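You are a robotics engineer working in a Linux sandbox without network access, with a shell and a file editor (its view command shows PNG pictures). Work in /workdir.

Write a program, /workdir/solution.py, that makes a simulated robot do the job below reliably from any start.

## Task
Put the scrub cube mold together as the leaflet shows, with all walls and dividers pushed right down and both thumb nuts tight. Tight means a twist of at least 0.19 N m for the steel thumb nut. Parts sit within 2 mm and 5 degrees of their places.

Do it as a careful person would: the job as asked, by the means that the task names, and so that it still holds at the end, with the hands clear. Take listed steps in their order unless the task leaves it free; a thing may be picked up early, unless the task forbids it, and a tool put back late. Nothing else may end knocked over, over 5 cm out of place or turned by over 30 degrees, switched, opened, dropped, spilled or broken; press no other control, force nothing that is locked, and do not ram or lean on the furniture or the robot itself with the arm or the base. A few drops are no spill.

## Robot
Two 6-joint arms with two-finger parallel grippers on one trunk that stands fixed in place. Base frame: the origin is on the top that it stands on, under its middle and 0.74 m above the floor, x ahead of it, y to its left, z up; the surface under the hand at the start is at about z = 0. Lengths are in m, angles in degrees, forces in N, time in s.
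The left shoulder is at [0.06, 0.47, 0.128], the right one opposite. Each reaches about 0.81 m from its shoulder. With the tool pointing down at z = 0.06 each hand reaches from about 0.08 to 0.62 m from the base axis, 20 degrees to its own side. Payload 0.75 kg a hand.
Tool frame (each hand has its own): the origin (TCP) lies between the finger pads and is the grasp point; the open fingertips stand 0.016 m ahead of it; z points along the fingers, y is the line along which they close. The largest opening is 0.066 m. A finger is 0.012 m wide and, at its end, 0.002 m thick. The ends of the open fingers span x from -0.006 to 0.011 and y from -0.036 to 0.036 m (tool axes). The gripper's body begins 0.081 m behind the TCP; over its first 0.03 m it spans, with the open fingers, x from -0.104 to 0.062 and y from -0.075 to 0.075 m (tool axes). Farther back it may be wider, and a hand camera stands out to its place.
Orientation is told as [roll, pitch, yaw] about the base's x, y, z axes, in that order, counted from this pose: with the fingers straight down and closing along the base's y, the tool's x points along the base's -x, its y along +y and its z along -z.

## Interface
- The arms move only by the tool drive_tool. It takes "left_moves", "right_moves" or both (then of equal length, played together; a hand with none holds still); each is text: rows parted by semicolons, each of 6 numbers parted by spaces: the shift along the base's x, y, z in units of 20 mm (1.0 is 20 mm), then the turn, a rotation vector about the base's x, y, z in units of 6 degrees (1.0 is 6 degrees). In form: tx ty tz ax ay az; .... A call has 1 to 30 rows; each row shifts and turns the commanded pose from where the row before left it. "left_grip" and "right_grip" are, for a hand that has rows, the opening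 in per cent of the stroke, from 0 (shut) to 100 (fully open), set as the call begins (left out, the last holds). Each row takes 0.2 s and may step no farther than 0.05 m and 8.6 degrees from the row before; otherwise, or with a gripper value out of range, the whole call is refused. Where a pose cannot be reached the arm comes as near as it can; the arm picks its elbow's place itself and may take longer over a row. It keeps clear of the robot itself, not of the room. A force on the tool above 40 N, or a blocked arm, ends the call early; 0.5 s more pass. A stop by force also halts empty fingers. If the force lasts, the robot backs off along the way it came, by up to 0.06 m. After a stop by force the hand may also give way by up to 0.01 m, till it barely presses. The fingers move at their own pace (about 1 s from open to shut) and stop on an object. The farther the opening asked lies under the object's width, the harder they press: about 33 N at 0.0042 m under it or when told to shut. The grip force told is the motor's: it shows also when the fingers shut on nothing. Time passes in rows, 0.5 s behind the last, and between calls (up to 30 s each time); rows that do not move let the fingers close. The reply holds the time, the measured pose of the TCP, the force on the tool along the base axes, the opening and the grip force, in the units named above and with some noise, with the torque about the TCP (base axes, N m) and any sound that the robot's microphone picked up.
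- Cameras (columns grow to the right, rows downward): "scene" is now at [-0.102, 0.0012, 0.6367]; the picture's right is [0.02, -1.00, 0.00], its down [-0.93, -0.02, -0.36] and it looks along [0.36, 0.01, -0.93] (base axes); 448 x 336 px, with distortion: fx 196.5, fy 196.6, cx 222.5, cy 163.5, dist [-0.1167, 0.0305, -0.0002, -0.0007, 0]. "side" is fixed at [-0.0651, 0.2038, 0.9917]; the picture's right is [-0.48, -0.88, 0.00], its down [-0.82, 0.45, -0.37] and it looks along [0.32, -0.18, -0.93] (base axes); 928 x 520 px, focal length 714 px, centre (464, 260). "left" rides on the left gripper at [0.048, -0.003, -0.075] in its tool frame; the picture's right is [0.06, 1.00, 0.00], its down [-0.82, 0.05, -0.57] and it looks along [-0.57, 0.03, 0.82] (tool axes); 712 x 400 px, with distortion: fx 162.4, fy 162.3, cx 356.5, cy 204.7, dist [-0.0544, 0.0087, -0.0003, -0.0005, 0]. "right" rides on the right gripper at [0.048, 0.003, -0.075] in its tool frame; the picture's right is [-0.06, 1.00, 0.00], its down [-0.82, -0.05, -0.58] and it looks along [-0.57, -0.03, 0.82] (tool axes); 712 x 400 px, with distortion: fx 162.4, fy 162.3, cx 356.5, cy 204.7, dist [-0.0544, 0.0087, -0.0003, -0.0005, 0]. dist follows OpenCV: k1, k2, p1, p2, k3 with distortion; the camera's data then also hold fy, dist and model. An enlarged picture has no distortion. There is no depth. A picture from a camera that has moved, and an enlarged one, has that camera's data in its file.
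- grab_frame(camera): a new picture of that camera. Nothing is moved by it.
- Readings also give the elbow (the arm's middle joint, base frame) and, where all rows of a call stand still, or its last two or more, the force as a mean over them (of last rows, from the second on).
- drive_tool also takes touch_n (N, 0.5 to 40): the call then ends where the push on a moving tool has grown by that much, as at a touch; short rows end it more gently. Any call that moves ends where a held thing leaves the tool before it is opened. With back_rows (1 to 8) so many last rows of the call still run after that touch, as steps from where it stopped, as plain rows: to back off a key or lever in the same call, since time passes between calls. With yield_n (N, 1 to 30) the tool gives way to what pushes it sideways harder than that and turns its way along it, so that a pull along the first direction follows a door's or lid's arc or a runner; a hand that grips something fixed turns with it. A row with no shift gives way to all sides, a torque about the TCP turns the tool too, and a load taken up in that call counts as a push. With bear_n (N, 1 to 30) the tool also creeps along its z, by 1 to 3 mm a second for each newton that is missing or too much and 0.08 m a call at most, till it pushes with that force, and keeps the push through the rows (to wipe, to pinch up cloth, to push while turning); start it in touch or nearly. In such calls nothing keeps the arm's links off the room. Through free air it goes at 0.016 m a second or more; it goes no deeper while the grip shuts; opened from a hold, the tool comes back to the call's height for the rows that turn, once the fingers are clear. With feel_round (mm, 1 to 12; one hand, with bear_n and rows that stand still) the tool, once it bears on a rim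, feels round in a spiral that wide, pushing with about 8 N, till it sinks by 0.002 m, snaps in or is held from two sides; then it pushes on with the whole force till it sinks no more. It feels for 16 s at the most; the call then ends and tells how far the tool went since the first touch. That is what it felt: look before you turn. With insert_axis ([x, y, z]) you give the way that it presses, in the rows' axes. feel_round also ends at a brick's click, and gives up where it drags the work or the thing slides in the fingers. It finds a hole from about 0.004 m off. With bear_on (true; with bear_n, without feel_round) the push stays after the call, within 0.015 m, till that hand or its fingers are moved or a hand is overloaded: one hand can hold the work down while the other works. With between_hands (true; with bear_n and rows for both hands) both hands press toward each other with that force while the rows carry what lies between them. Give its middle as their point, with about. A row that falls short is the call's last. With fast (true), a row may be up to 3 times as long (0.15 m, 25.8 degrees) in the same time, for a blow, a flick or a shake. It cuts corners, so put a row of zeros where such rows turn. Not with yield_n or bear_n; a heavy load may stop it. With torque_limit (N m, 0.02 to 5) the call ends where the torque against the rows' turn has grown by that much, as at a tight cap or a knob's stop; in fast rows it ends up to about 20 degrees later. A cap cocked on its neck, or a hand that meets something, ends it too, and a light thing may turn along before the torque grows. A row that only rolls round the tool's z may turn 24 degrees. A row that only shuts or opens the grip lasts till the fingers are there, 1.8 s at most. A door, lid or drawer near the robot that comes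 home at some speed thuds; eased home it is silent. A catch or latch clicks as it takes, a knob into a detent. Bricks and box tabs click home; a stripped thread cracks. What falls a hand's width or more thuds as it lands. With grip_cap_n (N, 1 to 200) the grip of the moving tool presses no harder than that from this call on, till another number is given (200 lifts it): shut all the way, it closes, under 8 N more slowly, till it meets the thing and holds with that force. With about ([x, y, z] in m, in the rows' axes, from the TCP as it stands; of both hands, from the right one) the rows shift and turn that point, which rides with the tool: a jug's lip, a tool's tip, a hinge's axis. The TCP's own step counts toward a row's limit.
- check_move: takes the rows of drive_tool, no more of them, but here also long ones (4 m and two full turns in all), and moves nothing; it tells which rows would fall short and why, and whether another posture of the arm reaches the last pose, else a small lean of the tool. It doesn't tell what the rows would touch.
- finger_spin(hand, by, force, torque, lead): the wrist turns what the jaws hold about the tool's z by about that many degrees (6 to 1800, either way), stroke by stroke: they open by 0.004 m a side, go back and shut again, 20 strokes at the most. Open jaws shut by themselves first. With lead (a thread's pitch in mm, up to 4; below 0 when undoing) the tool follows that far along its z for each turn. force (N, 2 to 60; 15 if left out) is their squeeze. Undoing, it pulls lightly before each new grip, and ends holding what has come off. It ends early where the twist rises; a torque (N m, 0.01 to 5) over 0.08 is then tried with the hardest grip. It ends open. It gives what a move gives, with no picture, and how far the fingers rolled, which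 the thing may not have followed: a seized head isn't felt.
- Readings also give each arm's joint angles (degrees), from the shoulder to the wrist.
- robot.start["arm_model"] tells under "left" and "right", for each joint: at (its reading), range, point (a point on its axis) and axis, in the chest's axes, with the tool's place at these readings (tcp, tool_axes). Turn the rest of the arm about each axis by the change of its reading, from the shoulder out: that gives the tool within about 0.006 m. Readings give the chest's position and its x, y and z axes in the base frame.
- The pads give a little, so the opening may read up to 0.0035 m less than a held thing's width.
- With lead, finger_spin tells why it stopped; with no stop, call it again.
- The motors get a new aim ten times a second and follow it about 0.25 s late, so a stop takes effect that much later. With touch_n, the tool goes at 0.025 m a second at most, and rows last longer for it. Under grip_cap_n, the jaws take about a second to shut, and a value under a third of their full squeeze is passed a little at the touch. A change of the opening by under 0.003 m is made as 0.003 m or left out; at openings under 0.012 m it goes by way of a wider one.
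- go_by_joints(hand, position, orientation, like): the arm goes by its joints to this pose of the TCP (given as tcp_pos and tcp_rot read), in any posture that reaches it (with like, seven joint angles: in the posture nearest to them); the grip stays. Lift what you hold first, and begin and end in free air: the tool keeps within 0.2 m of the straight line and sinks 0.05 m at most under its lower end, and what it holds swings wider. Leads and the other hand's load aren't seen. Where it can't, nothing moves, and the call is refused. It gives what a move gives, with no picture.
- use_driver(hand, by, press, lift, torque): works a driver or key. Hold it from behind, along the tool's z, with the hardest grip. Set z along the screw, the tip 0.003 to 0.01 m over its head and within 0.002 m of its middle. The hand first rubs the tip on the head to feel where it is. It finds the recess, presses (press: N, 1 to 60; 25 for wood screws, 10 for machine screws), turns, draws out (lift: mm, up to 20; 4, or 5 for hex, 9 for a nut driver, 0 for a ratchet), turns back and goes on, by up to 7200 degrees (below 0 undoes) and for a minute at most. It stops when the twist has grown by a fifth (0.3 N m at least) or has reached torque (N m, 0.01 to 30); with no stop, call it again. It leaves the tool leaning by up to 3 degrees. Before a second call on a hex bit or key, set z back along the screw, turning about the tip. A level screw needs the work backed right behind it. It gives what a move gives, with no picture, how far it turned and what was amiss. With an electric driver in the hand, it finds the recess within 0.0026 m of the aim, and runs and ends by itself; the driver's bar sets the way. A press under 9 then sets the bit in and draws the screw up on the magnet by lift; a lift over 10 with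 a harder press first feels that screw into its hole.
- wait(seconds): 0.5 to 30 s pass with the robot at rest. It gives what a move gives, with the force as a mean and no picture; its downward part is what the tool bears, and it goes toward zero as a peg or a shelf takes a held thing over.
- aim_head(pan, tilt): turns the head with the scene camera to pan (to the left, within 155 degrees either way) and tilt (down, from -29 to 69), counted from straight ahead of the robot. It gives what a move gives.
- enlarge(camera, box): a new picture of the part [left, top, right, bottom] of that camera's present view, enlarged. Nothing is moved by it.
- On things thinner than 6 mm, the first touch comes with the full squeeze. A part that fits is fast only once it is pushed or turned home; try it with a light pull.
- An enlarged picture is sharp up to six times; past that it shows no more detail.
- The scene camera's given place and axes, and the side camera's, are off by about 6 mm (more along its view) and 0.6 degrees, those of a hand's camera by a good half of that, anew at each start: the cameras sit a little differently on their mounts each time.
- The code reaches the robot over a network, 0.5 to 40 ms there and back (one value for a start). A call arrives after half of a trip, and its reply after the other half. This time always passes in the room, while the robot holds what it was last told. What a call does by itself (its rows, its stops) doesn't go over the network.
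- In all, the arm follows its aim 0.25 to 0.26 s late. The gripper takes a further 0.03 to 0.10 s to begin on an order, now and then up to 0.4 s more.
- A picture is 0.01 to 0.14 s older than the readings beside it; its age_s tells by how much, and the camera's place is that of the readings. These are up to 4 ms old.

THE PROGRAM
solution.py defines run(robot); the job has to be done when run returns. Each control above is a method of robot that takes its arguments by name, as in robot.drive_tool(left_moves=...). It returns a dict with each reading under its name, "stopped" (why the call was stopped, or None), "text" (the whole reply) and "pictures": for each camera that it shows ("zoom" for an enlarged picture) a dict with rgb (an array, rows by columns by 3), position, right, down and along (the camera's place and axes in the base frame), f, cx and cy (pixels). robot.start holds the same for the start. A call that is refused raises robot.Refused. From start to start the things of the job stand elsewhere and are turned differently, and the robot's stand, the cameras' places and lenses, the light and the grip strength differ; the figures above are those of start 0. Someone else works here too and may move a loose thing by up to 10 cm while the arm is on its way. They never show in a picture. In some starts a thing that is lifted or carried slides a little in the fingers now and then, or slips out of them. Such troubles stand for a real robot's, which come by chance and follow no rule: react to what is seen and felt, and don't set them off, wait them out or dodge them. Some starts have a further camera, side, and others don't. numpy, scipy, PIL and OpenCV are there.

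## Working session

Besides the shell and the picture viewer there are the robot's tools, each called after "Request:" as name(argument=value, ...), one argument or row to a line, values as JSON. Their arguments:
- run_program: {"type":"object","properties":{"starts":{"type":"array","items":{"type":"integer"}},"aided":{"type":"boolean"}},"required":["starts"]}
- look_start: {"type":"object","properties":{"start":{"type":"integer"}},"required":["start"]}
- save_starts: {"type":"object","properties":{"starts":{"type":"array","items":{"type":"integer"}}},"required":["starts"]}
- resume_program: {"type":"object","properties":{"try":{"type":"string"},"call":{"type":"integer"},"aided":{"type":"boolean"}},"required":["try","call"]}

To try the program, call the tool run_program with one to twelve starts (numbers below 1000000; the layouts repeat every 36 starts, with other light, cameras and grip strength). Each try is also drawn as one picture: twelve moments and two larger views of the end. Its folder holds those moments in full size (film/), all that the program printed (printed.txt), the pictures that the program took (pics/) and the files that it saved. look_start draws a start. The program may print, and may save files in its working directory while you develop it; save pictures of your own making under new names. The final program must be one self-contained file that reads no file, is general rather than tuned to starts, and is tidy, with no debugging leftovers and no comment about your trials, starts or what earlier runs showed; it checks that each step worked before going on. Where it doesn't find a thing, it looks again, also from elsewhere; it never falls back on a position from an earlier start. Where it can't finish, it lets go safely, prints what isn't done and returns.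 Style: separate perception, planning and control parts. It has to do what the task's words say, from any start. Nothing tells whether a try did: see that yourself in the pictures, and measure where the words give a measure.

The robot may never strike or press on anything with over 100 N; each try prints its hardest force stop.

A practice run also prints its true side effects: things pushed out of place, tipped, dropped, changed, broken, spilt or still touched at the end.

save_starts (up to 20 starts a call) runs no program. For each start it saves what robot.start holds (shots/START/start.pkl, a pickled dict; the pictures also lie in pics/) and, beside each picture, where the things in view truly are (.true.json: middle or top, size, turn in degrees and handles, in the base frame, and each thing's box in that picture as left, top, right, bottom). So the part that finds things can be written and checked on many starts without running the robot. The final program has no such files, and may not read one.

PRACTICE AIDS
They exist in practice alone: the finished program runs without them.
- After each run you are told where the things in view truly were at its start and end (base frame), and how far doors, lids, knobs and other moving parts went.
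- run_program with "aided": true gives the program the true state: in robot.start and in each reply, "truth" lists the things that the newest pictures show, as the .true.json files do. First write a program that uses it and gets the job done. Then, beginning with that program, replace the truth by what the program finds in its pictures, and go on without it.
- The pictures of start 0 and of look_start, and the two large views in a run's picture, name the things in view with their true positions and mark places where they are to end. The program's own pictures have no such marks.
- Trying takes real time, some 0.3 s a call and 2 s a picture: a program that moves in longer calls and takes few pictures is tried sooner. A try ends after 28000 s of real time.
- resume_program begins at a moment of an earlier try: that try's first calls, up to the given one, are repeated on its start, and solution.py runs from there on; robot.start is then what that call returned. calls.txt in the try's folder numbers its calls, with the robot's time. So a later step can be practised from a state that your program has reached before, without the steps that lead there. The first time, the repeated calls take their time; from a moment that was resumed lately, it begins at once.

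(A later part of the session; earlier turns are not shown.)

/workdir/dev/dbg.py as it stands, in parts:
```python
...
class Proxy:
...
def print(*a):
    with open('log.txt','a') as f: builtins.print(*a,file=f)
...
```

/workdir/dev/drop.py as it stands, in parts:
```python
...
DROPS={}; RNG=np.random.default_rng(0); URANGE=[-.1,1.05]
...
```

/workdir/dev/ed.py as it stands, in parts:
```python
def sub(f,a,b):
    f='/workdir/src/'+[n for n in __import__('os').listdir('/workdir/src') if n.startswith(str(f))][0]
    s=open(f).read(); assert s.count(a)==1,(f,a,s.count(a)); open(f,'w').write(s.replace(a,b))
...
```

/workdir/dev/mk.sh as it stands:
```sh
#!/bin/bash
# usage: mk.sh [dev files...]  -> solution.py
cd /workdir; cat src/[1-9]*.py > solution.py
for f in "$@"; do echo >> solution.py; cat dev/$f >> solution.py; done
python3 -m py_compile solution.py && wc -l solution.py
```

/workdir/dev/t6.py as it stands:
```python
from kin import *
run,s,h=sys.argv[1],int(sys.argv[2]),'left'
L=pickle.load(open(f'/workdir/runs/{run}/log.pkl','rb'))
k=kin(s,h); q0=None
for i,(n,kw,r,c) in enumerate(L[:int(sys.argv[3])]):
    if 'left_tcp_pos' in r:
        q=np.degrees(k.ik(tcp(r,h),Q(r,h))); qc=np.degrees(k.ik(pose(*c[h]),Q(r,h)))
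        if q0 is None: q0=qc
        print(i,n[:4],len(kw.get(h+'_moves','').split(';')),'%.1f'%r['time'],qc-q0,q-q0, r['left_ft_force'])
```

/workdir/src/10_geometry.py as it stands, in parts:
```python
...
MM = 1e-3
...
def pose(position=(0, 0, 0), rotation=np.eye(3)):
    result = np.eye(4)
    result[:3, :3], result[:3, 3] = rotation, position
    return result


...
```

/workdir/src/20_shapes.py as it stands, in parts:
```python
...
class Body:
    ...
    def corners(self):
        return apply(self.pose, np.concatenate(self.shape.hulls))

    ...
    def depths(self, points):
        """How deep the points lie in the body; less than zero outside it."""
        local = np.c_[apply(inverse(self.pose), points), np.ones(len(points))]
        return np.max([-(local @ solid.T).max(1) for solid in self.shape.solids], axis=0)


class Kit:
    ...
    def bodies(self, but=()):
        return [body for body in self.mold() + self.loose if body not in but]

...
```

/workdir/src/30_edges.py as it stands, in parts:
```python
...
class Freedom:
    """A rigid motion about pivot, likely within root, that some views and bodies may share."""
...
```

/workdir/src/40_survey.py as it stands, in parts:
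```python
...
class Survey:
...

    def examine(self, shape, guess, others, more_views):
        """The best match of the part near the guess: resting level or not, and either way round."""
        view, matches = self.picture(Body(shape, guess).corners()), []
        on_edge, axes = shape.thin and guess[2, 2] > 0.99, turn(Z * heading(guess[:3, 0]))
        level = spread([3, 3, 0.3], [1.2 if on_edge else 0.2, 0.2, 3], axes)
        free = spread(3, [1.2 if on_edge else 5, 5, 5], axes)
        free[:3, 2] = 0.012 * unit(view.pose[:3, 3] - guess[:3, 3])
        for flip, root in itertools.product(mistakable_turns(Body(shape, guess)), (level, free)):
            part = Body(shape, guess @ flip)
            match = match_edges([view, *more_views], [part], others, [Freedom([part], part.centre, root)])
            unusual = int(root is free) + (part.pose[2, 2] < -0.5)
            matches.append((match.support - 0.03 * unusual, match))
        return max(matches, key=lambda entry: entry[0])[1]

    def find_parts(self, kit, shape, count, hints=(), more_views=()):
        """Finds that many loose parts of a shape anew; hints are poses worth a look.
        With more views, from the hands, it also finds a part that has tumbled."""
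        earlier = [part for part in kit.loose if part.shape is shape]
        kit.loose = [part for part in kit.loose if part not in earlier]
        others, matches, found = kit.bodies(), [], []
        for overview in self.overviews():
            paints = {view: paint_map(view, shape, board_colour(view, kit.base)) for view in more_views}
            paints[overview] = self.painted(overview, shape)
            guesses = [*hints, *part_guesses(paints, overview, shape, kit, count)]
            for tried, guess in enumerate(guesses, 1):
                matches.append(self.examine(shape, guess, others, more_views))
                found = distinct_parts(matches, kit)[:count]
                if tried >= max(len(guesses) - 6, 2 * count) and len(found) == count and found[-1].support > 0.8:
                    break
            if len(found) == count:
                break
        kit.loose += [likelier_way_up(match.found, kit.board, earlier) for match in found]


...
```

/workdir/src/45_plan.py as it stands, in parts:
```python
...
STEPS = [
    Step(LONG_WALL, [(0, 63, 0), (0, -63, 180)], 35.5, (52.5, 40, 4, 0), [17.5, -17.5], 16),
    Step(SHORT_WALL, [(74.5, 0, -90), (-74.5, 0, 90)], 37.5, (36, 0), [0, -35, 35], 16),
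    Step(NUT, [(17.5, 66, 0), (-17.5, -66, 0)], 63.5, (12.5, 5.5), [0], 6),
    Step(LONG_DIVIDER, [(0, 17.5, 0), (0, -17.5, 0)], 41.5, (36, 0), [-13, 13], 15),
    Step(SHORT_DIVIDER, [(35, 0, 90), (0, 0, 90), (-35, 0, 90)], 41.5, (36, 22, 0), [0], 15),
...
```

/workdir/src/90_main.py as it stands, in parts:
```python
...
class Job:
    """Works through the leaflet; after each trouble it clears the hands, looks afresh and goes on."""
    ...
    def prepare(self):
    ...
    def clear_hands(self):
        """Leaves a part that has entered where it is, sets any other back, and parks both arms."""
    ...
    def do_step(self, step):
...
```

```bash
cd /workdir; cat dev/dbg.py dev/drop.py dev/e17.py dev/e30.py dev/e31.py dev/e19.py
```

```text
import pickle, time
np.set_printoptions(precision=2, suppress=True, linewidth=200)
SH={'long mold wall':LONG_WALL,'short mold wall':SHORT_WALL,'long divider':LONG_DIVIDER,'short divider':SHORT_DIVIDER,'steel thumb nut':NUT,'mold base':BASE,'mold parts board':BOARD}
def fs(s): return '[%s | %s]'%(' '.join('%5.2f'%v for v in s[:3]/MM),' '.join('%5.2f'%v for v in s[3:]/DEG))
def draw(p,scale=1):
    im=np.clip(p.view.image,0,255).astype(np.uint8)
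    im=cv2.resize(im,None,fx=scale,fy=scale,interpolation=cv2.INTER_CUBIC)
    ag=(p.weights*np.exp(-.5*(p.offsets/1.2)**2)).max(1) if len(p.points) else []
    for uv,a in zip(p.pixels,ag):
        cv2.circle(im,tuple(int(round(v*16)) for v in (uv+.5)*scale-.5),18,(0,255,0) if a>.4 else (0,90,255) if a>.15 else (255,0,0),-1,cv2.LINE_AA,4)
    return im
_n=[0]
def dump(m,tag):
    for p in m.probes:
        _n[0]+=1; cv2.imwrite('m%03d_%s.jpg'%(_n[0],tag),draw(p)[...,::-1],[cv2.IMWRITE_JPEG_QUALITY,92])
    return _n[0]
class Proxy:
    def __init__(s,robot,n=0): s.__dict__.update(r=robot,n=n,start=robot.start,last=robot.start,truth=robot.start.get('truth'))
    def __getattr__(s,k):
        if k.startswith('__') or k=='r': raise AttributeError(k)
        f=getattr(s.r,k)
        if k=='Refused': return f
        def g(**a):
            s.n+=1; r=f(**a)
            if 'left_tcp_pos' in r: s.last=r
            if r.get('truth'): s.truth=r['truth']
            for key in r:
                if 'sound' in key or 'hear' in key or 'micro' in key: print('   SOUND',s.n,key,r[key])
            if r.get('stopped'): print('   STOP',s.n,k,r['stopped'])
            return r
        return g
_G=globals()
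class _Pk(pickle.Pickler):
    def persistent_id(s,o):
        if type(o) is Proxy: return 'robot'
        if isinstance(o,type) and _G.get(o.__name__) is o: return o.__name__
        if isinstance(o,Shape):
            for k,v in _G.items():
                if v is o: return k
        if isinstance(o,type) and o.__name__=='Refused': return 'Refused'
        if isinstance(o,Step): return 'STEPS[%d]'%STEPS.index(o)
def checkpoint(P,state,tag):
    with open('ck_%d.pkl'%P.n,'wb') as f: _Pk(f).dump(state)
    print('== checkpoint',P.n,tag,'t=%.0f'%P.last['time'])
def restore(robot,run,n):
    P=Proxy(robot,n)
    class U(pickle.Unpickler):
        def persistent_load(s,k): return P if k=='robot' else robot.Refused if k=='Refused' else eval(k,_G)
    return P,U(open('/workdir/runs/%s/ck_%d.pkl'%(run,n),'rb')).load()
import builtins
def print(*a):
    with open('log.txt','a') as f: builtins.print(*a,file=f)
import sys,os,traceback
_me=match_edges; _M=[]; _last={'hold':(0,0),'mold':(0,0)}; JOB=None
def match_edges(*a,**k):
    m=_me(*a,**k); _M.append((m,m.bodies[0].pose)); del _M[:-40]; return m
def _watch(tag):
    f=_G['measure_'+tag]
    def g(*a,**k):
        _M.clear(); ok=f(*a,**k); m=max(_M,key=lambda x:x[0].support)[0]; c=_last[tag+'n']=_last.get(tag+'n',0)+1
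        d=step_between(_M[0][1],m.bodies[0].pose); big=norm(d[:3])>.002 or norm(d[3:])>1.5*DEG
        _last[tag]=(dump(m,tag) if (tag=='part' or m.support<0.85 or big or c%6==0) else 0,m.support); _last[tag+'v']=len(m.probes)
        if not ok or big or m.support<0.8: print('  #%d'%_last[tag][0],tag,'' if ok else 'FAILED',fs(d),' '.join('%.2f'%x[0].support for x in _M),m.count)
        return ok
    _G['measure_'+tag]=g
for _t in ('hold','mold','part'): _watch(_t)
def _wrap(cls,name,before=None,after=None):
    f=getattr(cls,name)
    def g(s,*a,**k):
        if before: before(s,*a)
        r=f(s,*a,**k)
        if after: after(s,r)
        return r
    setattr(cls,name,g)
_iow=is_other_way_round
def is_other_way_round(*a):
    _M.clear(); r=_iow(*a); print('  way',r,' '.join('%.2f'%x[0].support for x in _M)); return r
def _true(P,part):
    T=[t for t in P.truth or [] if SH.get(t['name']) is part.shape]
    if not T: return ''
    t=min(T,key=lambda t:norm(t['centre']-part.centre)); z=part.corners()[:,2]
    return 'T %s %s'%(((t['centre']-part.centre)/MM).round(1),((t['foot_top_z']-np.r_[z.min(),z.max()])/MM).round(1))+' foot %.0f'%(t['foot_top_z'][0]/MM)
def _say(s,r):
    a=s.arm; fr=sys._getframe(2); L=fr.f_locals
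    print('   ',fr.f_code.co_name[:4],L.get('stalls',' '),fs(s.offset()),'c%d'%a.robot.n,'F%.0f,%.0f,%.1f'%tuple(a.force),'#%d %.2f'%_last['hold'],'v%d'%_last.get('holdv',0),'#%d %.2f'%_last['mold'],_true(s.arm.robot,s.part))
def _base(s): return 'base %s %.1f'%(s.kit.base.centre/MM,heading(s.kit.base.pose[:3,0])/DEG)
def _where(p): return '%s yaw %.0f roll %.0f pitch %.0f'%((p.centre/MM).round(),heading(p.pose[:3,0])/DEG,np.arctan2(-p.pose[2,1],p.pose[2,2])/DEG,np.arcsin(p.pose[2,0])/DEG)
def _move(j,mv):
    print('MOVE',mv.step.shape.name,mv.arm.side,((j.kit.base.pose@mv.seat)[:2,3]/MM).round(),'from',_where(mv.part),'OFFER' if mv.offer else '','cost %.1f'%mv.cost,'lean %.0f'%np.degrees(np.arcsin(mv.grip[2,0])))
_nm=next_move
def next_move(arms,kit,step):
    if JOB: checkpoint(arms[0].robot,JOB,step.shape.name)
    return _nm(arms,kit,step)
_EX=[]
_wrap(Survey,'examine',after=lambda s,r:_EX.append(r))
_fp=Survey.find_parts
def _fp2(s,kit,shape,count,*a):
    _EX.clear(); n=s.robot.n; _fp(s,kit,shape,count,*a); print('SURVEY',shape.name,count,'c%d..%d'%(n,s.robot.n),'rest',' '.join('%.2f'%v for v in sorted((m.support for m in _EX if m.found not in kit.loose),reverse=True)[:5]))
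    for m in _EX:
        if m.found in kit.loose: print('  FOUND #%d %.2f'%(dump(m,'survey'),m.support),_where(m.found),_true(s.robot,m.found))
    if a or sum(p.shape is shape for p in kit.loose)<count: print('  TRUE',[(t['centre'],t['yaw'],t['tilt']) for t in s.robot.truth or [] if SH.get(t['name']) is shape])
Survey.find_parts=_fp2
_wrap(Job,'make',before=_move)
_wrap(Job,'look_afresh',before=lambda j,st:checkpoint(j.survey.robot,j,'afresh'))
_wrap(Job,'clear_hands',before=lambda j:checkpoint(j.survey.robot,j,'clear'))
_wrap(Job,'hand_over',before=lambda j,*a:checkpoint(j.survey.robot,j,'handover'),after=lambda j,r:print('  handed'))
_wrap(Job,'calibrate',after=lambda j,r:print('CAL',[(len(a.calibration.sightings),fs(step_between(a.told_mount,a.mount))) for a in j.arms]))
_wrap(Fitter,'look',after=_say)
_wrap(Fitter,'lower',before=lambda s:(print('  hold',fs(step_between(inverse(s.move.grip),s.arm.hold)),'w',s.arm.opening,'stretch %.3f'%s.arm.stretch(s.arm.hand),np.degrees(s.arm.joints).round()),checkpoint(s.arm.robot,JOB,'lower')),after=lambda s,r:print('  lowered t=%.0f'%s.arm.robot.last['time']))
_wrap(NutFitter,'fasten',before=lambda s:checkpoint(s.arm.robot,JOB,'tighten'),after=lambda s,r:print('  TIGHT',s.arm.torque,_base(s)))
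_wrap(NutFitter,'nut_height',after=lambda s,r:print('      hand',(s.arm.hand[:3,3]-s.part.centre)/MM,s.arm.hand[:2,2]/DEG,_base(s)))
def _placed(kit,part,seat):
    if JOB and JOB.handlers: s=JOB.handlers[0]; print('  SEATED #%d %.2f'%_last['part'],'v%d'%_last['partv'],fs(s.offset()),s.end_heights()/MM,_true(s.arm.robot,part))
_wrap(Kit,'place',before=_placed)
def finish(job):
    try:
        for step in STEPS: job.do_step(step)
        print('DONE t=%.0f'%job.survey.robot.last['time'])
    except job.troubles as e: print('NOT DONE',e,job.missing())
    for a in job.arms: job.park(a)
def run(robot):
    try: run1(robot)
    except Exception: print('CRASH',traceback.format_exc()); raise
_restore=restore
def restore(*a):
    P,j=_restore(*a)
    for arm in j.arms:
        if not hasattr(arm,'lead'): arm.lead=Lead()
        if not hasattr(arm,'tried_grips'): arm.tried_grips=[]
    return P,j
_tr=Arm.take_readings
def _tr2(s,reply): _tr(s,reply); s.force=np.array(reply[s.side+'_ft_force']); _TW.append(s.torque[2])
Arm.take_readings=_tr2; _TW=[]
_wrap(NutFitter,'twist_tight',before=lambda s:_TW.clear(),after=lambda s,r:print('  TWISTS',r,np.array(_TW)))
# practice hook: lets parts go in mid-carry to exercise the recovery
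DROPS={}; RNG=np.random.default_rng(0); URANGE=[-.1,1.05]
_carry=Fitter.carry
def _carry2(s):
    k=s.part.shape.name
    if DROPS.get(k,0)<=0: return _carry(s)
    DROPS[k]-=1; a=s.arm
    s.lift(); s.rise()
    goal=s.over_seat(CLEAR-(seat_of(s.move,s.kit)@s.foot())[2,3])
    path=[a.joints]+a.straight_path(a.joints,a.joints_for(a.within_reach(goal)),.03)
    u=float(np.clip(RNG.uniform(*URANGE),0,1)); i=int(round(u*(len(path)-1)))
    a.follow(path[:i+1]); a.follow((path[i+1:]+[path[-1]]*3)[:3],opening=a.opening+.012)
    print('DROP',k,'u=%.2f'%u,(a.hand[:3,3]/MM).round())
    raise Trouble('dropped')
Fitter.carry=_carry2
_fp3=Survey.find_parts
def _fp4(s,kit,shape,count,hints=(),views=()):
    if views:
        ov=next(s.overviews())
        with open('find_%d.pkl'%s.robot.n,'wb') as f: _Pk(f).dump((s,kit,shape,count,hints,views,ov,s.robot.truth))
    _fp3(s,kit,shape,count,*((hints,views) if hints or views else ()))
Survey.find_parts=_fp4
_la=Job.look_afresh; _fails=[0]
def _la2(j,step):
    e=sys.exc_info()[1]; _fails[0]=0 if 'dropped' in str(e) else _fails[0]+1
    if _fails[0]>3: raise Trouble('too many troubles')
    _la(j,step)
Job.look_afresh=_la2; Job.SPARE_ATTEMPTS=40
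_wrap(Kit,'place',before=lambda *a:_fails.__setitem__(0,0))
def until(j,n):
    try:
        for step in STEPS[:n]: j.do_step(step)
        print('DONE t=%.0f'%j.survey.robot.last['time'])
    except j.troubles as e: print('NOT DONE',e)
def run1(robot):
    global JOB
    P=Proxy(robot); JOB=j=Job(P); j.prepare(); finish(j)
def run1(robot):
    global JOB,RNG
    RNG=np.random.default_rng(int(abs(robot.start['left_tcp_pos'][0])*1e4)+int(np.sum(robot.start['pictures']['scene']['rgb'])))
    DROPS.update({'long wall':3,'short wall':3})
    P=Proxy(robot); JOB=j=Job(P); j.prepare(); until(j,2)
def run1(robot):
    global JOB,RNG
    RNG=np.random.default_rng(int(np.sum(robot.start['pictures']['scene']['rgb'])))
    P=Proxy(robot); JOB=j=Job(P); j.prepare(); until(j,2)
    STEPS[2:]=[STEPS[3],STEPS[4],STEPS[2]] if False else STEPS[2:]
    DROPS.update({'thumb nut':2})
    for part in [p for p in j.kit.loose if p.shape is NUT]:
        mv=list(best_moves(j.arms,j.kit,STEPS[2],part))[DROPS['thumb nut']-1]
        try: j.make(mv)
        except Trouble: j.clear_hands()
        j.survey.robot.wait(seconds=3); next(j.survey.overviews())
        print('NUTS',[(t['centre'],t['yaw'],t['tilt']) for t in P.truth if SH.get(t['name']) is NUT])
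    j.look_afresh(STEPS[2])
def run1(robot):
    global JOB
    P,j=restore(robot,'024_start10',580); JOB=j
    def stop(s):
        if P.n>650: raise ZeroDivisionError
    _wrap(Fitter,'look',before=stop)
    try: finish(j)
    except ZeroDivisionError: pass
```

```bash
cd /workdir; cat dev/lib.py dev/t_find.py dev/ed.py dev/sum.py dev/dsum.py dev/ar.sh dev/sh.py; cat /tmp/t6.py; ls runs | tail -30
```

```text
import glob,pickle,json,time,sys
for _f in sorted(glob.glob('/workdir/src/[1-9]*.py')): exec(compile(open(_f).read(),_f,'exec'))
from PIL import Image
np.set_printoptions(precision=2,suppress=True,linewidth=200)
SH={'long mold wall':LONG_WALL,'short mold wall':SHORT_WALL,'long divider':LONG_DIVIDER,'short divider':SHORT_DIVIDER,'steel thumb nut':NUT,'mold base':BASE,'mold parts board':BOARD}
def truth(s):
    T={}
    for f in glob.glob(f'/workdir/shots/{s%36}/pics/*.true.json'):
        for t in json.load(open(f))['things']: T[(t['name'],tuple(t['centre']))]=t
    out=[]
    for k in sorted(T):
        t=T[k]
        if t['name'] not in SH: continue
        c=list(t['centre']); sh=SH[t['name']]
        if sh in (BASE,BOARD): c[2]=0.009
        b=Body(sh,flat_pose(*c,t['yaw']*DEG)); b.tilt=t['tilt']; out.append(b)
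    return out
def fs(s): return '[%s | %s]'%(' '.join('%5.2f'%v for v in s[:3]/MM),' '.join('%5.2f'%v for v in s[3:]/DEG))
def draw(p,scale=1):
    im=np.clip(p.view.image,0,255).astype(np.uint8)
    im=cv2.resize(im,None,fx=scale,fy=scale,interpolation=cv2.INTER_CUBIC)
    ag=(p.weights*np.exp(-.5*(p.offsets/1.2)**2)).max(1) if len(p.points) else []
    for uv,a in zip(p.pixels,ag):
        cv2.circle(im,tuple(int(round(v*16)) for v in (uv+.5)*scale-.5),20,(0,255,0) if a>.4 else (0,90,255) if a>.15 else (255,0,0),-1,cv2.LINE_AA,4)
    return im
def sheet(ims,out='/tmp/a.png',cols=2):
    w=max(i.shape[1] for i in ims); h=max(i.shape[0] for i in ims)
    W=Image.new('RGB',(w*cols,h*((len(ims)+cols-1)//cols)))
    for k,i in enumerate(ims): W.paste(Image.fromarray(np.clip(i,0,255).astype(np.uint8)),(w*(k%cols),h*(k//cols)))
    W.save(out)
def tcp(r,h):
    return pose(r[h+'_tcp_pos'],Rotation.from_euler('xyz',r[h+'_tcp_rot'],degrees=True).as_matrix()@np.diag([-1.,1,-1]))
def looks(path):
    L=pickle.load(open(path,'rb')); last=None
    for n,k,r,c in L:
        if 'left_tcp_pos' in r: last=r
        if n=='enlarge': yield k['camera'],r['pictures']['zoom'],last,c
def zooms(run):
    calls=[int(l.split()[0]) for l in open(f'/workdir/runs/{run}/calls.txt') if 'enlarge' in l]
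    files=sorted(glob.glob(f'/workdir/runs/{run}/pics/*_zoom.png'),key=lambda f:int(f.split('/')[-1].split('_')[0]))
    return dict(zip(calls[-len(files):],files))
def picture(f):
    d=json.load(open(f[:-4]+'.json')); d['rgb']=np.array(Image.open(f).convert('RGB')); return d
class Replay:
    def __init__(s,run): s.z=zooms(run); s.n=0
    def enlarge(s,**k): return {'pictures':{'zoom':picture(s.z[s.n])}}
def restore(run,n):
    P=Replay(run); P.n=n; G=globals()
    class U(pickle.Unpickler):
        def persistent_load(s,k): return P if k=='robot' else RuntimeError if k=='Refused' else eval(k,G)
    j=U(open('/workdir/runs/%s/ck_%d.pkl'%(run,n),'rb')).load()
    for a in j.arms: a.__dict__.setdefault('lead',Lead()); a.__dict__.setdefault('tried_grips',[])
    return P,j
def cks(run): return [(int(l.split()[2]),l.split()[3]) for l in open(f'/workdir/runs/{run}/log.txt') if l.startswith('== checkpoint')]
def finds(pat):
    for f in sorted(glob.glob('/workdir/runs/%s*/find_*.pkl'%pat)):
        run=f.split('/')[3]; P=Replay(run); G=globals()
        class U(pickle.Unpickler):
            def persistent_load(s,k): return P if k=='robot' else RuntimeError if k=='Refused' else eval(k,G)
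        yield (run,int(f.split('_')[-1][:-4]),*U(open(f,'rb')).load())
exec(open('/workdir/dev/lib.py').read())
def offline(s,run,n,ov):
    """head pictures come from the recorded zooms that cover the points best"""
    z=zooms(run); V=[]
    calls={int(l.split()[0]):l.split()[3] for l in open(f'/workdir/runs/{run}/calls.txt')}
    c=n
    while calls.get(c)=='enlarge': c-=1
    c+=1
    while calls.get(c)=='enlarge':
        v=View(picture(z[c])); c+=1
        if v.size[0]<500: v.pose=v.pose@s.correction; V.append(v)
    s.overviews=lambda:iter([ov])
    s.picture=lambda pts,most=6:max([v for v in V if v.shows(v.project(pts)[0],0).all()]+[ov],key=lambda v:v.f)
if __name__=='__main__':
  for run,n,s,kit,shape,count,hints,views,ov,T in finds(sys.argv[1]):
    if len(sys.argv)>2 and str(n) not in sys.argv[2:]: continue
    offline(s,run,n,ov); EX=[]; ex=s.examine
    s.examine=lambda *a:(EX.append(ex(*a)),EX[-1])[1]
    t=time.time(); s.find_parts(kit,shape,count,hints,views)
    print(run[4:],n,'%.0fs'%(time.time()-t),[(t['centre'],t['tilt']) for t in T if SH.get(t['name']) is shape],' '.join('%.2f'%m.support for m in EX))
    for m in EX:
        if m.found in kit.loose: print('     %.2f'%m.support,(m.found.centre/MM).round(),'tilt %.0f'%np.degrees(np.arccos(m.found.pose[2,2])))
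def sub(f,a,b):
    f='/workdir/src/'+[n for n in __import__('os').listdir('/workdir/src') if n.startswith(str(f))][0]
    s=open(f).read(); assert s.count(a)==1,(f,a,s.count(a)); open(f,'w').write(s.replace(a,b))
def span(f,a,b,new):
    f='/workdir/src/'+[n for n in __import__('os').listdir('/workdir/src') if n.startswith(str(f))][0]
    s=open(f).read(); assert s.count(a)==1,(f,a,s.count(a)); i=s.index(a); k=s.index(b,i+1); open(f,'w').write(s[:i]+new+s[k:])
import sys,glob,re
for f in sorted(glob.glob('/workdir/runs/%s*/log.txt'%sys.argv[1]),key=lambda f:int(f.split('start')[1].split('/')[0])):
    out=[]; n=0; ck=0
    def flush():
        global n
        if n: out.append(str(n))
        n=0
    for l in open(f):
        w=l.split()
        if not w: continue
        if l.startswith('== check'): ck=w[2]
        if w[0]=='lowe': n+=1
        if w[0]=='MOVE': flush(); out.append('| '+w[1][0].upper()+w[2][0]+w[3][0]+('*' if 'OFFER' in l else '')+(':'+w[-1] if w[-1] not in('0','-0') else ''))
        if w[0]=='TIGHT': flush(); out.append('T'+l.split(']')[0].split()[-1][1:])
        if w[0]=='STOP' and 'torque grew' not in l: out.append('<STOP %s %s>'%(w[1],l.split(':',1)[-1].strip()[:30]))
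        if w[0]=='SOUND' and 'None' not in l and '[]' not in l: out.append('<'+l.strip()[:50]+'>')
        if w[0] in('Looking','Trying','NOT','CRASH','Stopped,','DROP'): flush(); out.append('\n    @%s '%ck+l.strip()[:90])
        if w[0]=='DONE': flush(); out.append(l.strip())
    print(f.split('/')[3][9:],' '.join(out))
import sys,glob,re
for f in sorted(glob.glob('/workdir/runs/%s*/log.txt'%sys.argv[1])):
    print(f.split('/')[3],end=''); ck=0
    for l in open(f):
        w=l.split()
        if not w: continue
        if l.startswith('== check'): ck=w[2]
        if w[0]=='DROP': print('\n  D',w[1][0]+w[2][0],w[3][2:],end='')
        elif w[0]=='FOUND' and ck:
            m=re.search(r'\[(.*?)\] yaw (\S+) roll (\S+) pitch (\S+)(?: T \[(.*?)\])?',l); e=max(abs(float(v)) for v in m.group(5).split()) if m.group(5) else -1
            if abs(float(m.group(3)))+abs(float(m.group(4)))>3 or e>8 or float(w[2])<.85: print(' F%s(r%s p%s z%s e%.0f)'%(w[2],m.group(3),m.group(4),m.group(1).split()[-1][:-1],e),end='')
        elif w[0]=='MOVE': print(' M'+('*' if 'OFFER' in l else '')+'%.0f'%float(w[-3]),end='')
        elif w[0]=='way' and w[1]=='True': print(' flip',end='')
        elif w[0]=='SEATED': print(' OK',end='')
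        elif w[0]=='STOP' and 'torque grew' not in l: print(' <STOP %s %s>'%(w[1],l.split(':',1)[-1].strip()[:25]),end='')
        elif w[0] in('Looking','Trying','NOT','CRASH','DONE') and 'dropped' not in l: print(' @%s'%ck,l.split(':')[-1].strip()[-38:],end='')
    print()
#!/bin/bash
# ar.sh run pattern before after
grep -m${5:-1} -B$3 -A$4 -- "$2" /workdir/runs/$1/log.txt | sed -e 's/#0 //g' -e 's/  */ /g' -e 's/\. / /g' -e 's/\[ /[/g' -e 's/\] \[[^]]*\] foot.*/]/' | cut -c1-150
# sh.py run:mNNN | run:cNNN ... -> /tmp/a.png
exec(open('/workdir/dev/lib.py').read())
ims=[]
for a in sys.argv[1:]:
    if ':' in a: run,a=a.split(':'); run=run.replace('_','_start')
    f=glob.glob('/workdir/runs/%s/m%03d_*'%(run,int(a[1:])))[0] if a[0]=='m' else (lambda z:z[max(c for c in z if c<=int(a[1:]))])(zooms(run))
    ims.append(np.array(Image.open(f).convert('RGB')))
sheet(ims)
__name__='x'
exec(open('/workdir/dev/t_find.py').read())
ims=[]
for run,n,s,kit,shape,count,hints,views,ov,T in finds('034'):
    offline(s,run,n,ov); s.find_parts(kit,shape,count,(),views)
    for p in [p for p in kit.loose if p.shape is NUT]:
        g=pose(p.centre+Z*max(.017-p.centre[2],0)); v=s.picture(p.corners()); out=[]
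        t=min((t for t in T if SH.get(t['name']) is NUT),key=lambda t:norm(t['centre']-p.centre))
        for V in ([v,*views],[v]):
          for flip in mistakable_turns(p):
            b=Body(NUT,g@flip); m=match_edges(V,[b],kit.bodies(but=[p]),[on_surface([b],3,0)]); out.append('%.2f/%d/%.0f'%(m.support,m.count,m.score))
            if t['tilt'] and len(V)>1 and len(ims)<24:
                for q in m.probes:
                    c=(q.view.project(m.found.centre)[0]*4).astype(int)+130; ims.append(np.pad(draw(q,4),((130,130),(130,130),(0,0)))[c[1]-110:c[1]+110,c[0]-110:c[0]+110])
        print(run,t['tilt'],out)
sheet(ims,cols=6)
029_start42
030_start10
031_start10
031_start26
031_start42
031_start52
031_start53
031_start58
031_start63
031_start66
031_start67
031_start69
032_start108
032_start109
032_start110
032_start113
033_start36
033_start37
033_start39
033_start40
033_start44
033_start45
033_start48
033_start49
034_start50
034_start51
034_start55
034_start56
034_start57
034_start60
```

```bash
cd /workdir; time python3 /tmp/t6.py
```

```text
034_start50 0 ['0.92/92/42', '0.60/128/19', '0.96/29/15', '0.35/49/4']
034_start50 180 ['0.65/128/26', '0.85/200/70', '0.84/48/18', '0.87/77/27']
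034_start51 0 ['0.97/114/53', '0.48/178/18', '0.96/38/20', '0.60/56/11']
034_start51 0 ['0.94/126/55', '0.53/205/27', '0.95/50/23', '0.63/80/15']
034_start55 0 ['0.96/113/55', '0.59/176/29', '0.98/47/27', '0.65/75/15']
034_start55 180 ['0.55/102/16', '0.80/167/53', '0.81/23/10', '0.93/46/18']
034_start56 0 ['1.00/90/52', '0.65/123/22', '1.00/12/7', '0.65/22/4']
034_start56 180 ['0.62/128/23', '0.83/200/67', '0.81/48/12', '0.82/78/25']
034_start57 0 ['0.99/120/61', '0.52/185/22', '1.00/44/22', '0.66/66/13']
034_start57 0 ['0.99/123/67', '0.57/168/25', '0.99/47/24', '0.64/65/13']
034_start60 180 ['0.59/123/21', '0.82/183/64', '0.83/41/13', '0.91/59/24']
034_start60 180 ['0.66/64/13', '0.75/118/35', '0.00/0/0', '0.00/0/0']
real	0m17.887s
user	0m19.921s
sys	0m0.708s
```

```bash
cd /workdir; cat > /tmp/e.py <<'E'
exec(open('/workdir/dev/ed.py').read())
sub(40,'def examine(self, shape, guess, others, more_views):','def examine(self, shape, guess, kit, more_views):')
sub(40,'''[part], others, [Freedom([part], part.centre, root)])
            unusual = int(root is free) + (part.pose[2, 2] < -0.5)
''','''[part], kit.bodies(), [Freedom([part], part.centre, root)])
            sunk = max(kit.board.depths(match.found.corners()).max(), 0)
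            unusual = int(root is free) + (part.pose[2, 2] < -0.5) + 3 * sunk / MM
''')
sub(40,'others, matches, found = kit.bodies(), [], []','matches, found = [], []')
sub(40,'self.examine(shape, guess, others, more_views)','self.examine(shape, guess, kit, more_views)')
E
python3 /tmp/e.py; time python3 dev/t_find.py 034 | cut -c1-220
```

```text
start50 302 5s [([0.389, 0.06, 0.017], 180), ([0.219, 0.097, 0.037], 0)] 0.41 0.31 0.27 0.46 0.47 0.37 0.52 0.39 0.85 0.92 0.41 0.41
     0.85 [392.  60.  17.] tilt 180
     0.92 [223.  98.  37.] tilt 0
start51 305 5s [([0.414, 0.006, 0.017], 0), ([0.426, 0.196, 0.017], 0)] 0.35 0.02 0.23 0.16 0.20 0.27 0.29 0.18 0.97 0.94 0.43 0.27
     0.97 [417. 205.  17.] tilt 0
     0.94 [405.  15.  17.] tilt 0
start55 302 5s [([0.375, -0.049, 0.017], 0), ([0.368, 0.085, 0.017], 180)] 0.37 0.39 0.20 0.22 0.25 0.51 0.21 0.31 0.80 0.97 0.42 0.43
     0.80 [368.  83.  17.] tilt 180
     0.97 [375. -52.  17.] tilt 0
start56 320 5s [([0.402, 0.041, 0.017], 180), ([0.357, 0.088, 0.017], 0)] 0.28 0.39 0.20 0.23 0.20 0.30 0.23 0.31 0.83 1.00 0.47 0.27
     0.83 [398.  53.  17.] tilt 180
     1.00 [353. 100.  17.] tilt 0
start57 302 5s [([0.375, 0.042, 0.017], 0), ([0.328, 0.104, 0.073], 0)] 0.39 0.27 0.21 0.23 0.22 0.50 0.39 0.30 0.99 0.99 0.38 0.54
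     0.99 [331. 113.  73.] tilt 0
     0.99 [379.  52.  17.] tilt 0
start60 301 7s [([0.433, 0.13, 0.017], 180), ([0.403, 0.123, 0.017], 180)] 0.26 0.24 0.26 0.18 0.26 0.25 0.30 0.24 0.82 0.77 0.28 0.25 0.23 0.41 0.08 0.23 0.17 0.15
     0.82 [436. 138.  17.] tilt 180
     0.77 [406. 132.  17.] tilt 180
real	0m33.137s
user	0m36.807s
sys	0m0.480s
```

```bash
cd /workdir; cat > dev/e32.py <<'E'
def run1(robot):
    global JOB,RNG
    RNG=np.random.default_rng(int(np.sum(robot.start['pictures']['scene']['rgb'])))
    DROPS.update({'thumb nut':3,'long divider':3,'short divider':3})
    P=Proxy(robot); JOB=j=Job(P); j.prepare()
    for step in STEPS:
        _fails[0]=0
        try: j.do_step(step)
        except j.troubles as e: print('NOT DONE',e)
    print('DONE t=%.0f'%j.survey.robot.last['time']); j.clear_hands()
E
dev/mk.sh dbg.py drop.py e32.py; mkdir -p old/c12; cp src/*.py old/c12/
```

```text
2221 solution.py
```

Request:
run_program(
  starts=[50,55,56,60,51,57],
  aided=true,
)

```text
start 50: the program ran to its end; ended at 816 s after 1278 calls; force stops 0; side effects: none; picture: runs/035_start50/film.png
truly, at the start (base frame, m): long mold wall middle [0.382, 0.307, 0.029], turned -90.0 degrees; short mold wall middle [0.257, 0.307, 0.027], turned -90.0 degrees; long divider middle [0.341, -0.15, 0.031], turned -90.0 degrees; long mold wall middle [0.32, 0.307, 0.029], turned -90.0 degrees; short mold wall middle [0.164, 0.302, 0.027], turned -134.0 degrees; long divider middle [0.386, -0.15, 0.031], turned -90.0 degrees; short divider middle [0.208, -0.15, 0.031], turned -90.0 degrees; short divider middle [0.253, -0.15, 0.031], turned -90.0 degrees; short divider middle [0.296, -0.15, 0.031], turned -90.0 degrees; steel thumb nut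 middle [0.389, 0.053, 0.017], turned -167.0 degrees; steel thumb nut middle [0.397, 0.118, 0.017], turned 93.0 degrees; mold base middle [0.257, 0.075, 0.043], turned -90.0 degrees; mold parts board middle [0.287, 0.075, 0.011], turned -90.0 degrees; mold leaflet middle [0.528, 0.049, 0.133], turned -91.0 degrees
truly, at the end (base frame, m): long mold wall middle [0.194, 0.075, 0.045], turned 90.0 degrees; short mold wall middle [0.257, 0.0, 0.047], turned -180.0 degrees; long divider middle [0.274, 0.076, 0.051], turned -90.0 degrees; long mold wall middle [0.32, 0.075, 0.045], turned -90.0 degrees; short mold wall middle [0.256, 0.15, 0.047], turned 0.0 degrees; long divider middle [0.239, 0.075, 0.051], turned 90.0 degrees; short divider middle [0.208, -0.15, 0.031], turned -90.0 degrees; short divider middle [0.291, 0.073, 0.072], turned -110.0 degrees; short divider middle [0.257, 0.002, 0.067], turned 0.0 degrees; steel thumb nut middle [0.421, 0.086, 0.017], turned 84.0 degrees; steel thumb nut middle [0.392, 0.161, 0.017], turned -87.0 degrees

start 55: the program ran to its end; ended at 1277 s after 1599 calls; force stops 3, the hardest at 42 N; side effects: none; picture: runs/035_start55/film.png
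truly, at the start (base frame, m): long mold wall middle [0.382, 0.307, 0.029], turned -90.0 degrees; short mold wall middle [0.244, 0.284, 0.027], turned 118.0 degrees; long divider middle [0.341, -0.15, 0.031], turned -90.0 degrees; long mold wall middle [0.32, 0.307, 0.029], turned -90.0 degrees; short mold wall middle [0.113, 0.311, 0.023], turned -19.0 degrees; long divider middle [0.386, -0.15, 0.031], turned -90.0 degrees; short divider middle [0.208, -0.15, 0.031], turned -90.0 degrees; short divider middle [0.253, -0.15, 0.031], turned -90.0 degrees; short divider middle [0.296, -0.15, 0.031], turned -90.0 degrees; steel thumb nut middle [0.384, 0.04, 0.017], turned 0.0 degrees; steel thumb nut middle [0.387, 0.17, 0.017], turned 9.0 degrees; mold leaflet middle [0.52, 0.075, 0.133], turned -90.0 degrees; mold base middle [0.257, 0.075, 0.043], turned -90.0 degrees; mold parts board middle [0.287, 0.075, 0.011], turned -90.0 degrees
truly, at the end (base frame, m): long mold wall middle [0.194, 0.077, 0.045], turned 90.0 degrees; short mold wall middle [0.258, 0.152, 0.047], turned 0.0 degrees; long divider middle [0.241, 0.078, 0.051], turned 90.0 degrees; long mold wall middle [0.321, 0.078, 0.045], turned -90.0 degrees; short mold wall middle [0.258, 0.003, 0.047], turned 180.0 degrees; long divider middle [0.276, 0.078, 0.051], turned -90.0 degrees; short divider middle [0.251, 0.074, 0.075], turned 20.0 degrees; short divider middle [0.232, 0.008, 0.073], turned 17.0 degrees; short divider middle [0.258, 0.043, 0.051], turned 0.0 degrees; steel thumb nut middle [0.192, 0.095, 0.073], turned -81.0 degrees; steel thumb nut middle [0.355, 0.072, 0.017], turned -11.0 degrees

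start 56: the program ran to its end; ended at 2260 s after 2937 calls; force stops 5, the hardest at 50 N; side effects: none; picture: runs/035_start56/film.png
truly, at the start (base frame, m): long mold wall middle [0.382, 0.307, 0.029], turned -90.0 degrees; short mold wall middle [0.245, 0.297, 0.027], turned 70.0 degrees; long divider middle [0.341, -0.15, 0.031], turned -90.0 degrees; long mold wall middle [0.32, 0.307, 0.029], turned -90.0 degrees; short mold wall middle [0.085, 0.264, 0.018], turned 84.0 degrees; long divider middle [0.386, -0.15, 0.031], turned -90.0 degrees; short divider middle [0.208, -0.15, 0.031], turned -90.0 degrees; short divider middle [0.253, -0.15, 0.031], turned -90.0 degrees; short divider middle [0.296, -0.15, 0.031], turned -90.0 degrees; steel thumb nut middle [0.384, 0.04, 0.017], turned 0.0 degrees; steel thumb nut middle [0.384, 0.11, 0.017], turned 0.0 degrees; mold leaflet middle [0.52, 0.075, 0.133], turned -90.0 degrees; mold base middle [0.257, 0.075, 0.043], turned -90.0 degrees; mold parts board middle [0.287, 0.075, 0.011], turned -90.0 degrees
truly, at the end (base frame, m): long mold wall middle [0.199, 0.083, 0.045], turned 94.0 degrees; short mold wall middle [0.257, 0.162, 0.047], turned 4.0 degrees; long divider middle [0.299, -0.038, 0.011], turned -180.0 degrees; long mold wall middle [0.325, 0.092, 0.045], turned -86.0 degrees; short mold wall middle [0.267, 0.013, 0.047], turned -176.0 degrees; long divider middle [0.28, 0.089, 0.051], turned 94.0 degrees; short divider middle [0.262, 0.088, 0.051], turned 4.0 degrees; short divider middle [0.265, 0.053, 0.051], turned -176.0 degrees; short divider middle [0.26, 0.122, 0.051], turned -176.0 degrees; steel thumb nut middle [0.143, 0.245, 0.013], turned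 -104.0 degrees; steel thumb nut middle [0.195, 0.101, 0.073], turned 0.0 degrees

start 60: the program ran to its end; ended at 1151 s after 1786 calls; force stops 0; side effects: none; picture: runs/035_start60/film.png
truly, at the start (base frame, m): long mold wall middle [0.432, 0.357, 0.029], turned -90.0 degrees; short mold wall middle [0.307, 0.357, 0.027], turned -90.0 degrees; long divider middle [0.391, -0.1, 0.031], turned -90.0 degrees; long mold wall middle [0.37, 0.357, 0.029], turned -90.0 degrees; short mold wall middle [0.22, 0.419, 0.027], turned 41.0 degrees; long divider middle [0.436, -0.1, 0.031], turned -90.0 degrees; short divider middle [0.258, -0.1, 0.031], turned -90.0 degrees; short divider middle [0.303, -0.1, 0.031], turned -90.0 degrees; short divider middle [0.346, -0.1, 0.031], turned -90.0 degrees; steel thumb nut middle [0.434, 0.09, 0.017], turned 0.0 degrees; steel thumb nut middle [0.434, 0.16, 0.017], turned 0.0 degrees; mold base middle [0.307, 0.125, 0.043], turned -90.0 degrees; mold parts board middle [0.337, 0.125, 0.011], turned -90.0 degrees; mold leaflet middle [0.577, 0.122, 0.133], turned -92.0 degrees
truly, at the end (base frame, m): long mold wall middle [0.244, 0.125, 0.045], turned 90.0 degrees; short mold wall middle [0.308, 0.199, 0.047], turned 0.0 degrees; long divider middle [0.325, 0.125, 0.051], turned -90.0 degrees; long mold wall middle [0.371, 0.125, 0.045], turned -91.0 degrees; short mold wall middle [0.307, 0.05, 0.047], turned 180.0 degrees; long divider middle [0.29, 0.125, 0.051], turned 90.0 degrees; short divider middle [0.298, 0.103, 0.075], turned 23.0 degrees; short divider middle [0.295, 0.095, 0.078], turned 38.0 degrees; short divider middle [0.308, 0.16, 0.051], turned 180.0 degrees;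 steel thumb nut middle [0.241, 0.143, 0.073], turned 28.0 degrees; steel thumb nut middle [0.431, 0.209, 0.017], turned 175.0 degrees

start 51: the program ran to its end; ended at 1493 s after 1984 calls; force stops 1, the hardest at 45 N; side effects: none; picture: runs/035_start51/film.png
truly, at the start (base frame, m): long mold wall middle [0.432, 0.357, 0.029], turned -90.0 degrees; short mold wall middle [0.307, 0.357, 0.027], turned -90.0 degrees; long divider middle [0.391, -0.1, 0.031], turned -90.0 degrees; long mold wall middle [0.37, 0.357, 0.029], turned -90.0 degrees; short mold wall middle [0.085, 0.291, 0.018], turned -93.0 degrees; long divider middle [0.436, -0.1, 0.031], turned -90.0 degrees; short divider middle [0.258, -0.1, 0.031], turned -90.0 degrees; short divider middle [0.303, -0.1, 0.031], turned -90.0 degrees; short divider middle [0.346, -0.1, 0.031], turned -90.0 degrees; steel thumb nut middle [0.434, 0.09, 0.017], turned 0.0 degrees; steel thumb nut middle [0.44, 0.223, 0.017], turned 171.0 degrees; mold base middle [0.307, 0.125, 0.043], turned -90.0 degrees; mold parts board middle [0.337, 0.125, 0.011], turned -90.0 degrees; mold leaflet middle [0.58, 0.121, 0.133], turned -91.0 degrees
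truly, at the end (base frame, m): long mold wall middle [0.244, 0.125, 0.045], turned 90.0 degrees; short mold wall middle [0.307, 0.199, 0.047], turned 0.0 degrees; long divider middle [0.289, 0.125, 0.051], turned -90.0 degrees; long mold wall middle [0.37, 0.125, 0.045], turned -91.0 degrees; short mold wall middle [0.306, 0.05, 0.047], turned -180.0 degrees; long divider middle [0.324, 0.125, 0.051], turned -90.0 degrees; short divider middle [0.267, -0.025, 0.011], turned -175.0 degrees; short divider middle [0.307, 0.16, 0.051], turned 0.0 degrees; short divider middle [0.307, 0.125, 0.051], turned -180.0 degrees; steel thumb nut middle [0.241, 0.143, 0.073], turned 138.0 degrees; steel thumb nut middle [0.27, 0.145, 0.037], turned -21.0 degrees

start 57: the program ran to its end; ended at 1820 s after 2252 calls; force stops 0; side effects: none; picture: runs/035_start57/film.png
truly, at the start (base frame, m): long mold wall middle [0.382, 0.307, 0.029], turned -90.0 degrees; short mold wall middle [0.255, 0.263, 0.027], turned 73.0 degrees; long divider middle [0.341, -0.15, 0.031], turned -90.0 degrees; long mold wall middle [0.32, 0.307, 0.029], turned -90.0 degrees; short mold wall middle [0.068, 0.162, 0.018], turned -118.0 degrees; long divider middle [0.386, -0.15, 0.031], turned -90.0 degrees; short divider middle [0.208, -0.15, 0.031], turned -90.0 degrees; short divider middle [0.253, -0.15, 0.031], turned -90.0 degrees; short divider middle [0.296, -0.15, 0.031], turned -90.0 degrees; steel thumb nut middle [0.384, 0.04, 0.017], turned 0.0 degrees; steel thumb nut middle [0.384, 0.11, 0.017], turned 0.0 degrees; mold leaflet middle [0.529, 0.076, 0.133], turned -90.0 degrees; mold base middle [0.257, 0.075, 0.043], turned -90.0 degrees; mold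 parts board middle [0.287, 0.075, 0.011], turned -90.0 degrees
truly, at the end (base frame, m): long mold wall middle [0.194, 0.079, 0.045], turned 89.0 degrees; short mold wall middle [0.258, 0.153, 0.047], turned -1.0 degrees; long divider middle [0.239, 0.079, 0.051], turned 89.0 degrees; long mold wall middle [0.32, 0.077, 0.045], turned -90.0 degrees; short mold wall middle [0.255, 0.004, 0.047], turned 179.0 degrees; long divider middle [0.274, 0.078, 0.051], turned 89.0 degrees; short divider middle [0.228, -0.08, 0.022], turned -50.0 degrees; short divider middle [0.229, -0.08, 0.019], turned -57.0 degrees; short divider middle [0.268, -0.053, 0.039], turned -68.0 degrees; steel thumb nut middle [0.404, 0.041, 0.022], turned -90.0 degrees; steel thumb nut middle [0.191, 0.097, 0.073], turned 115.0 degrees
```

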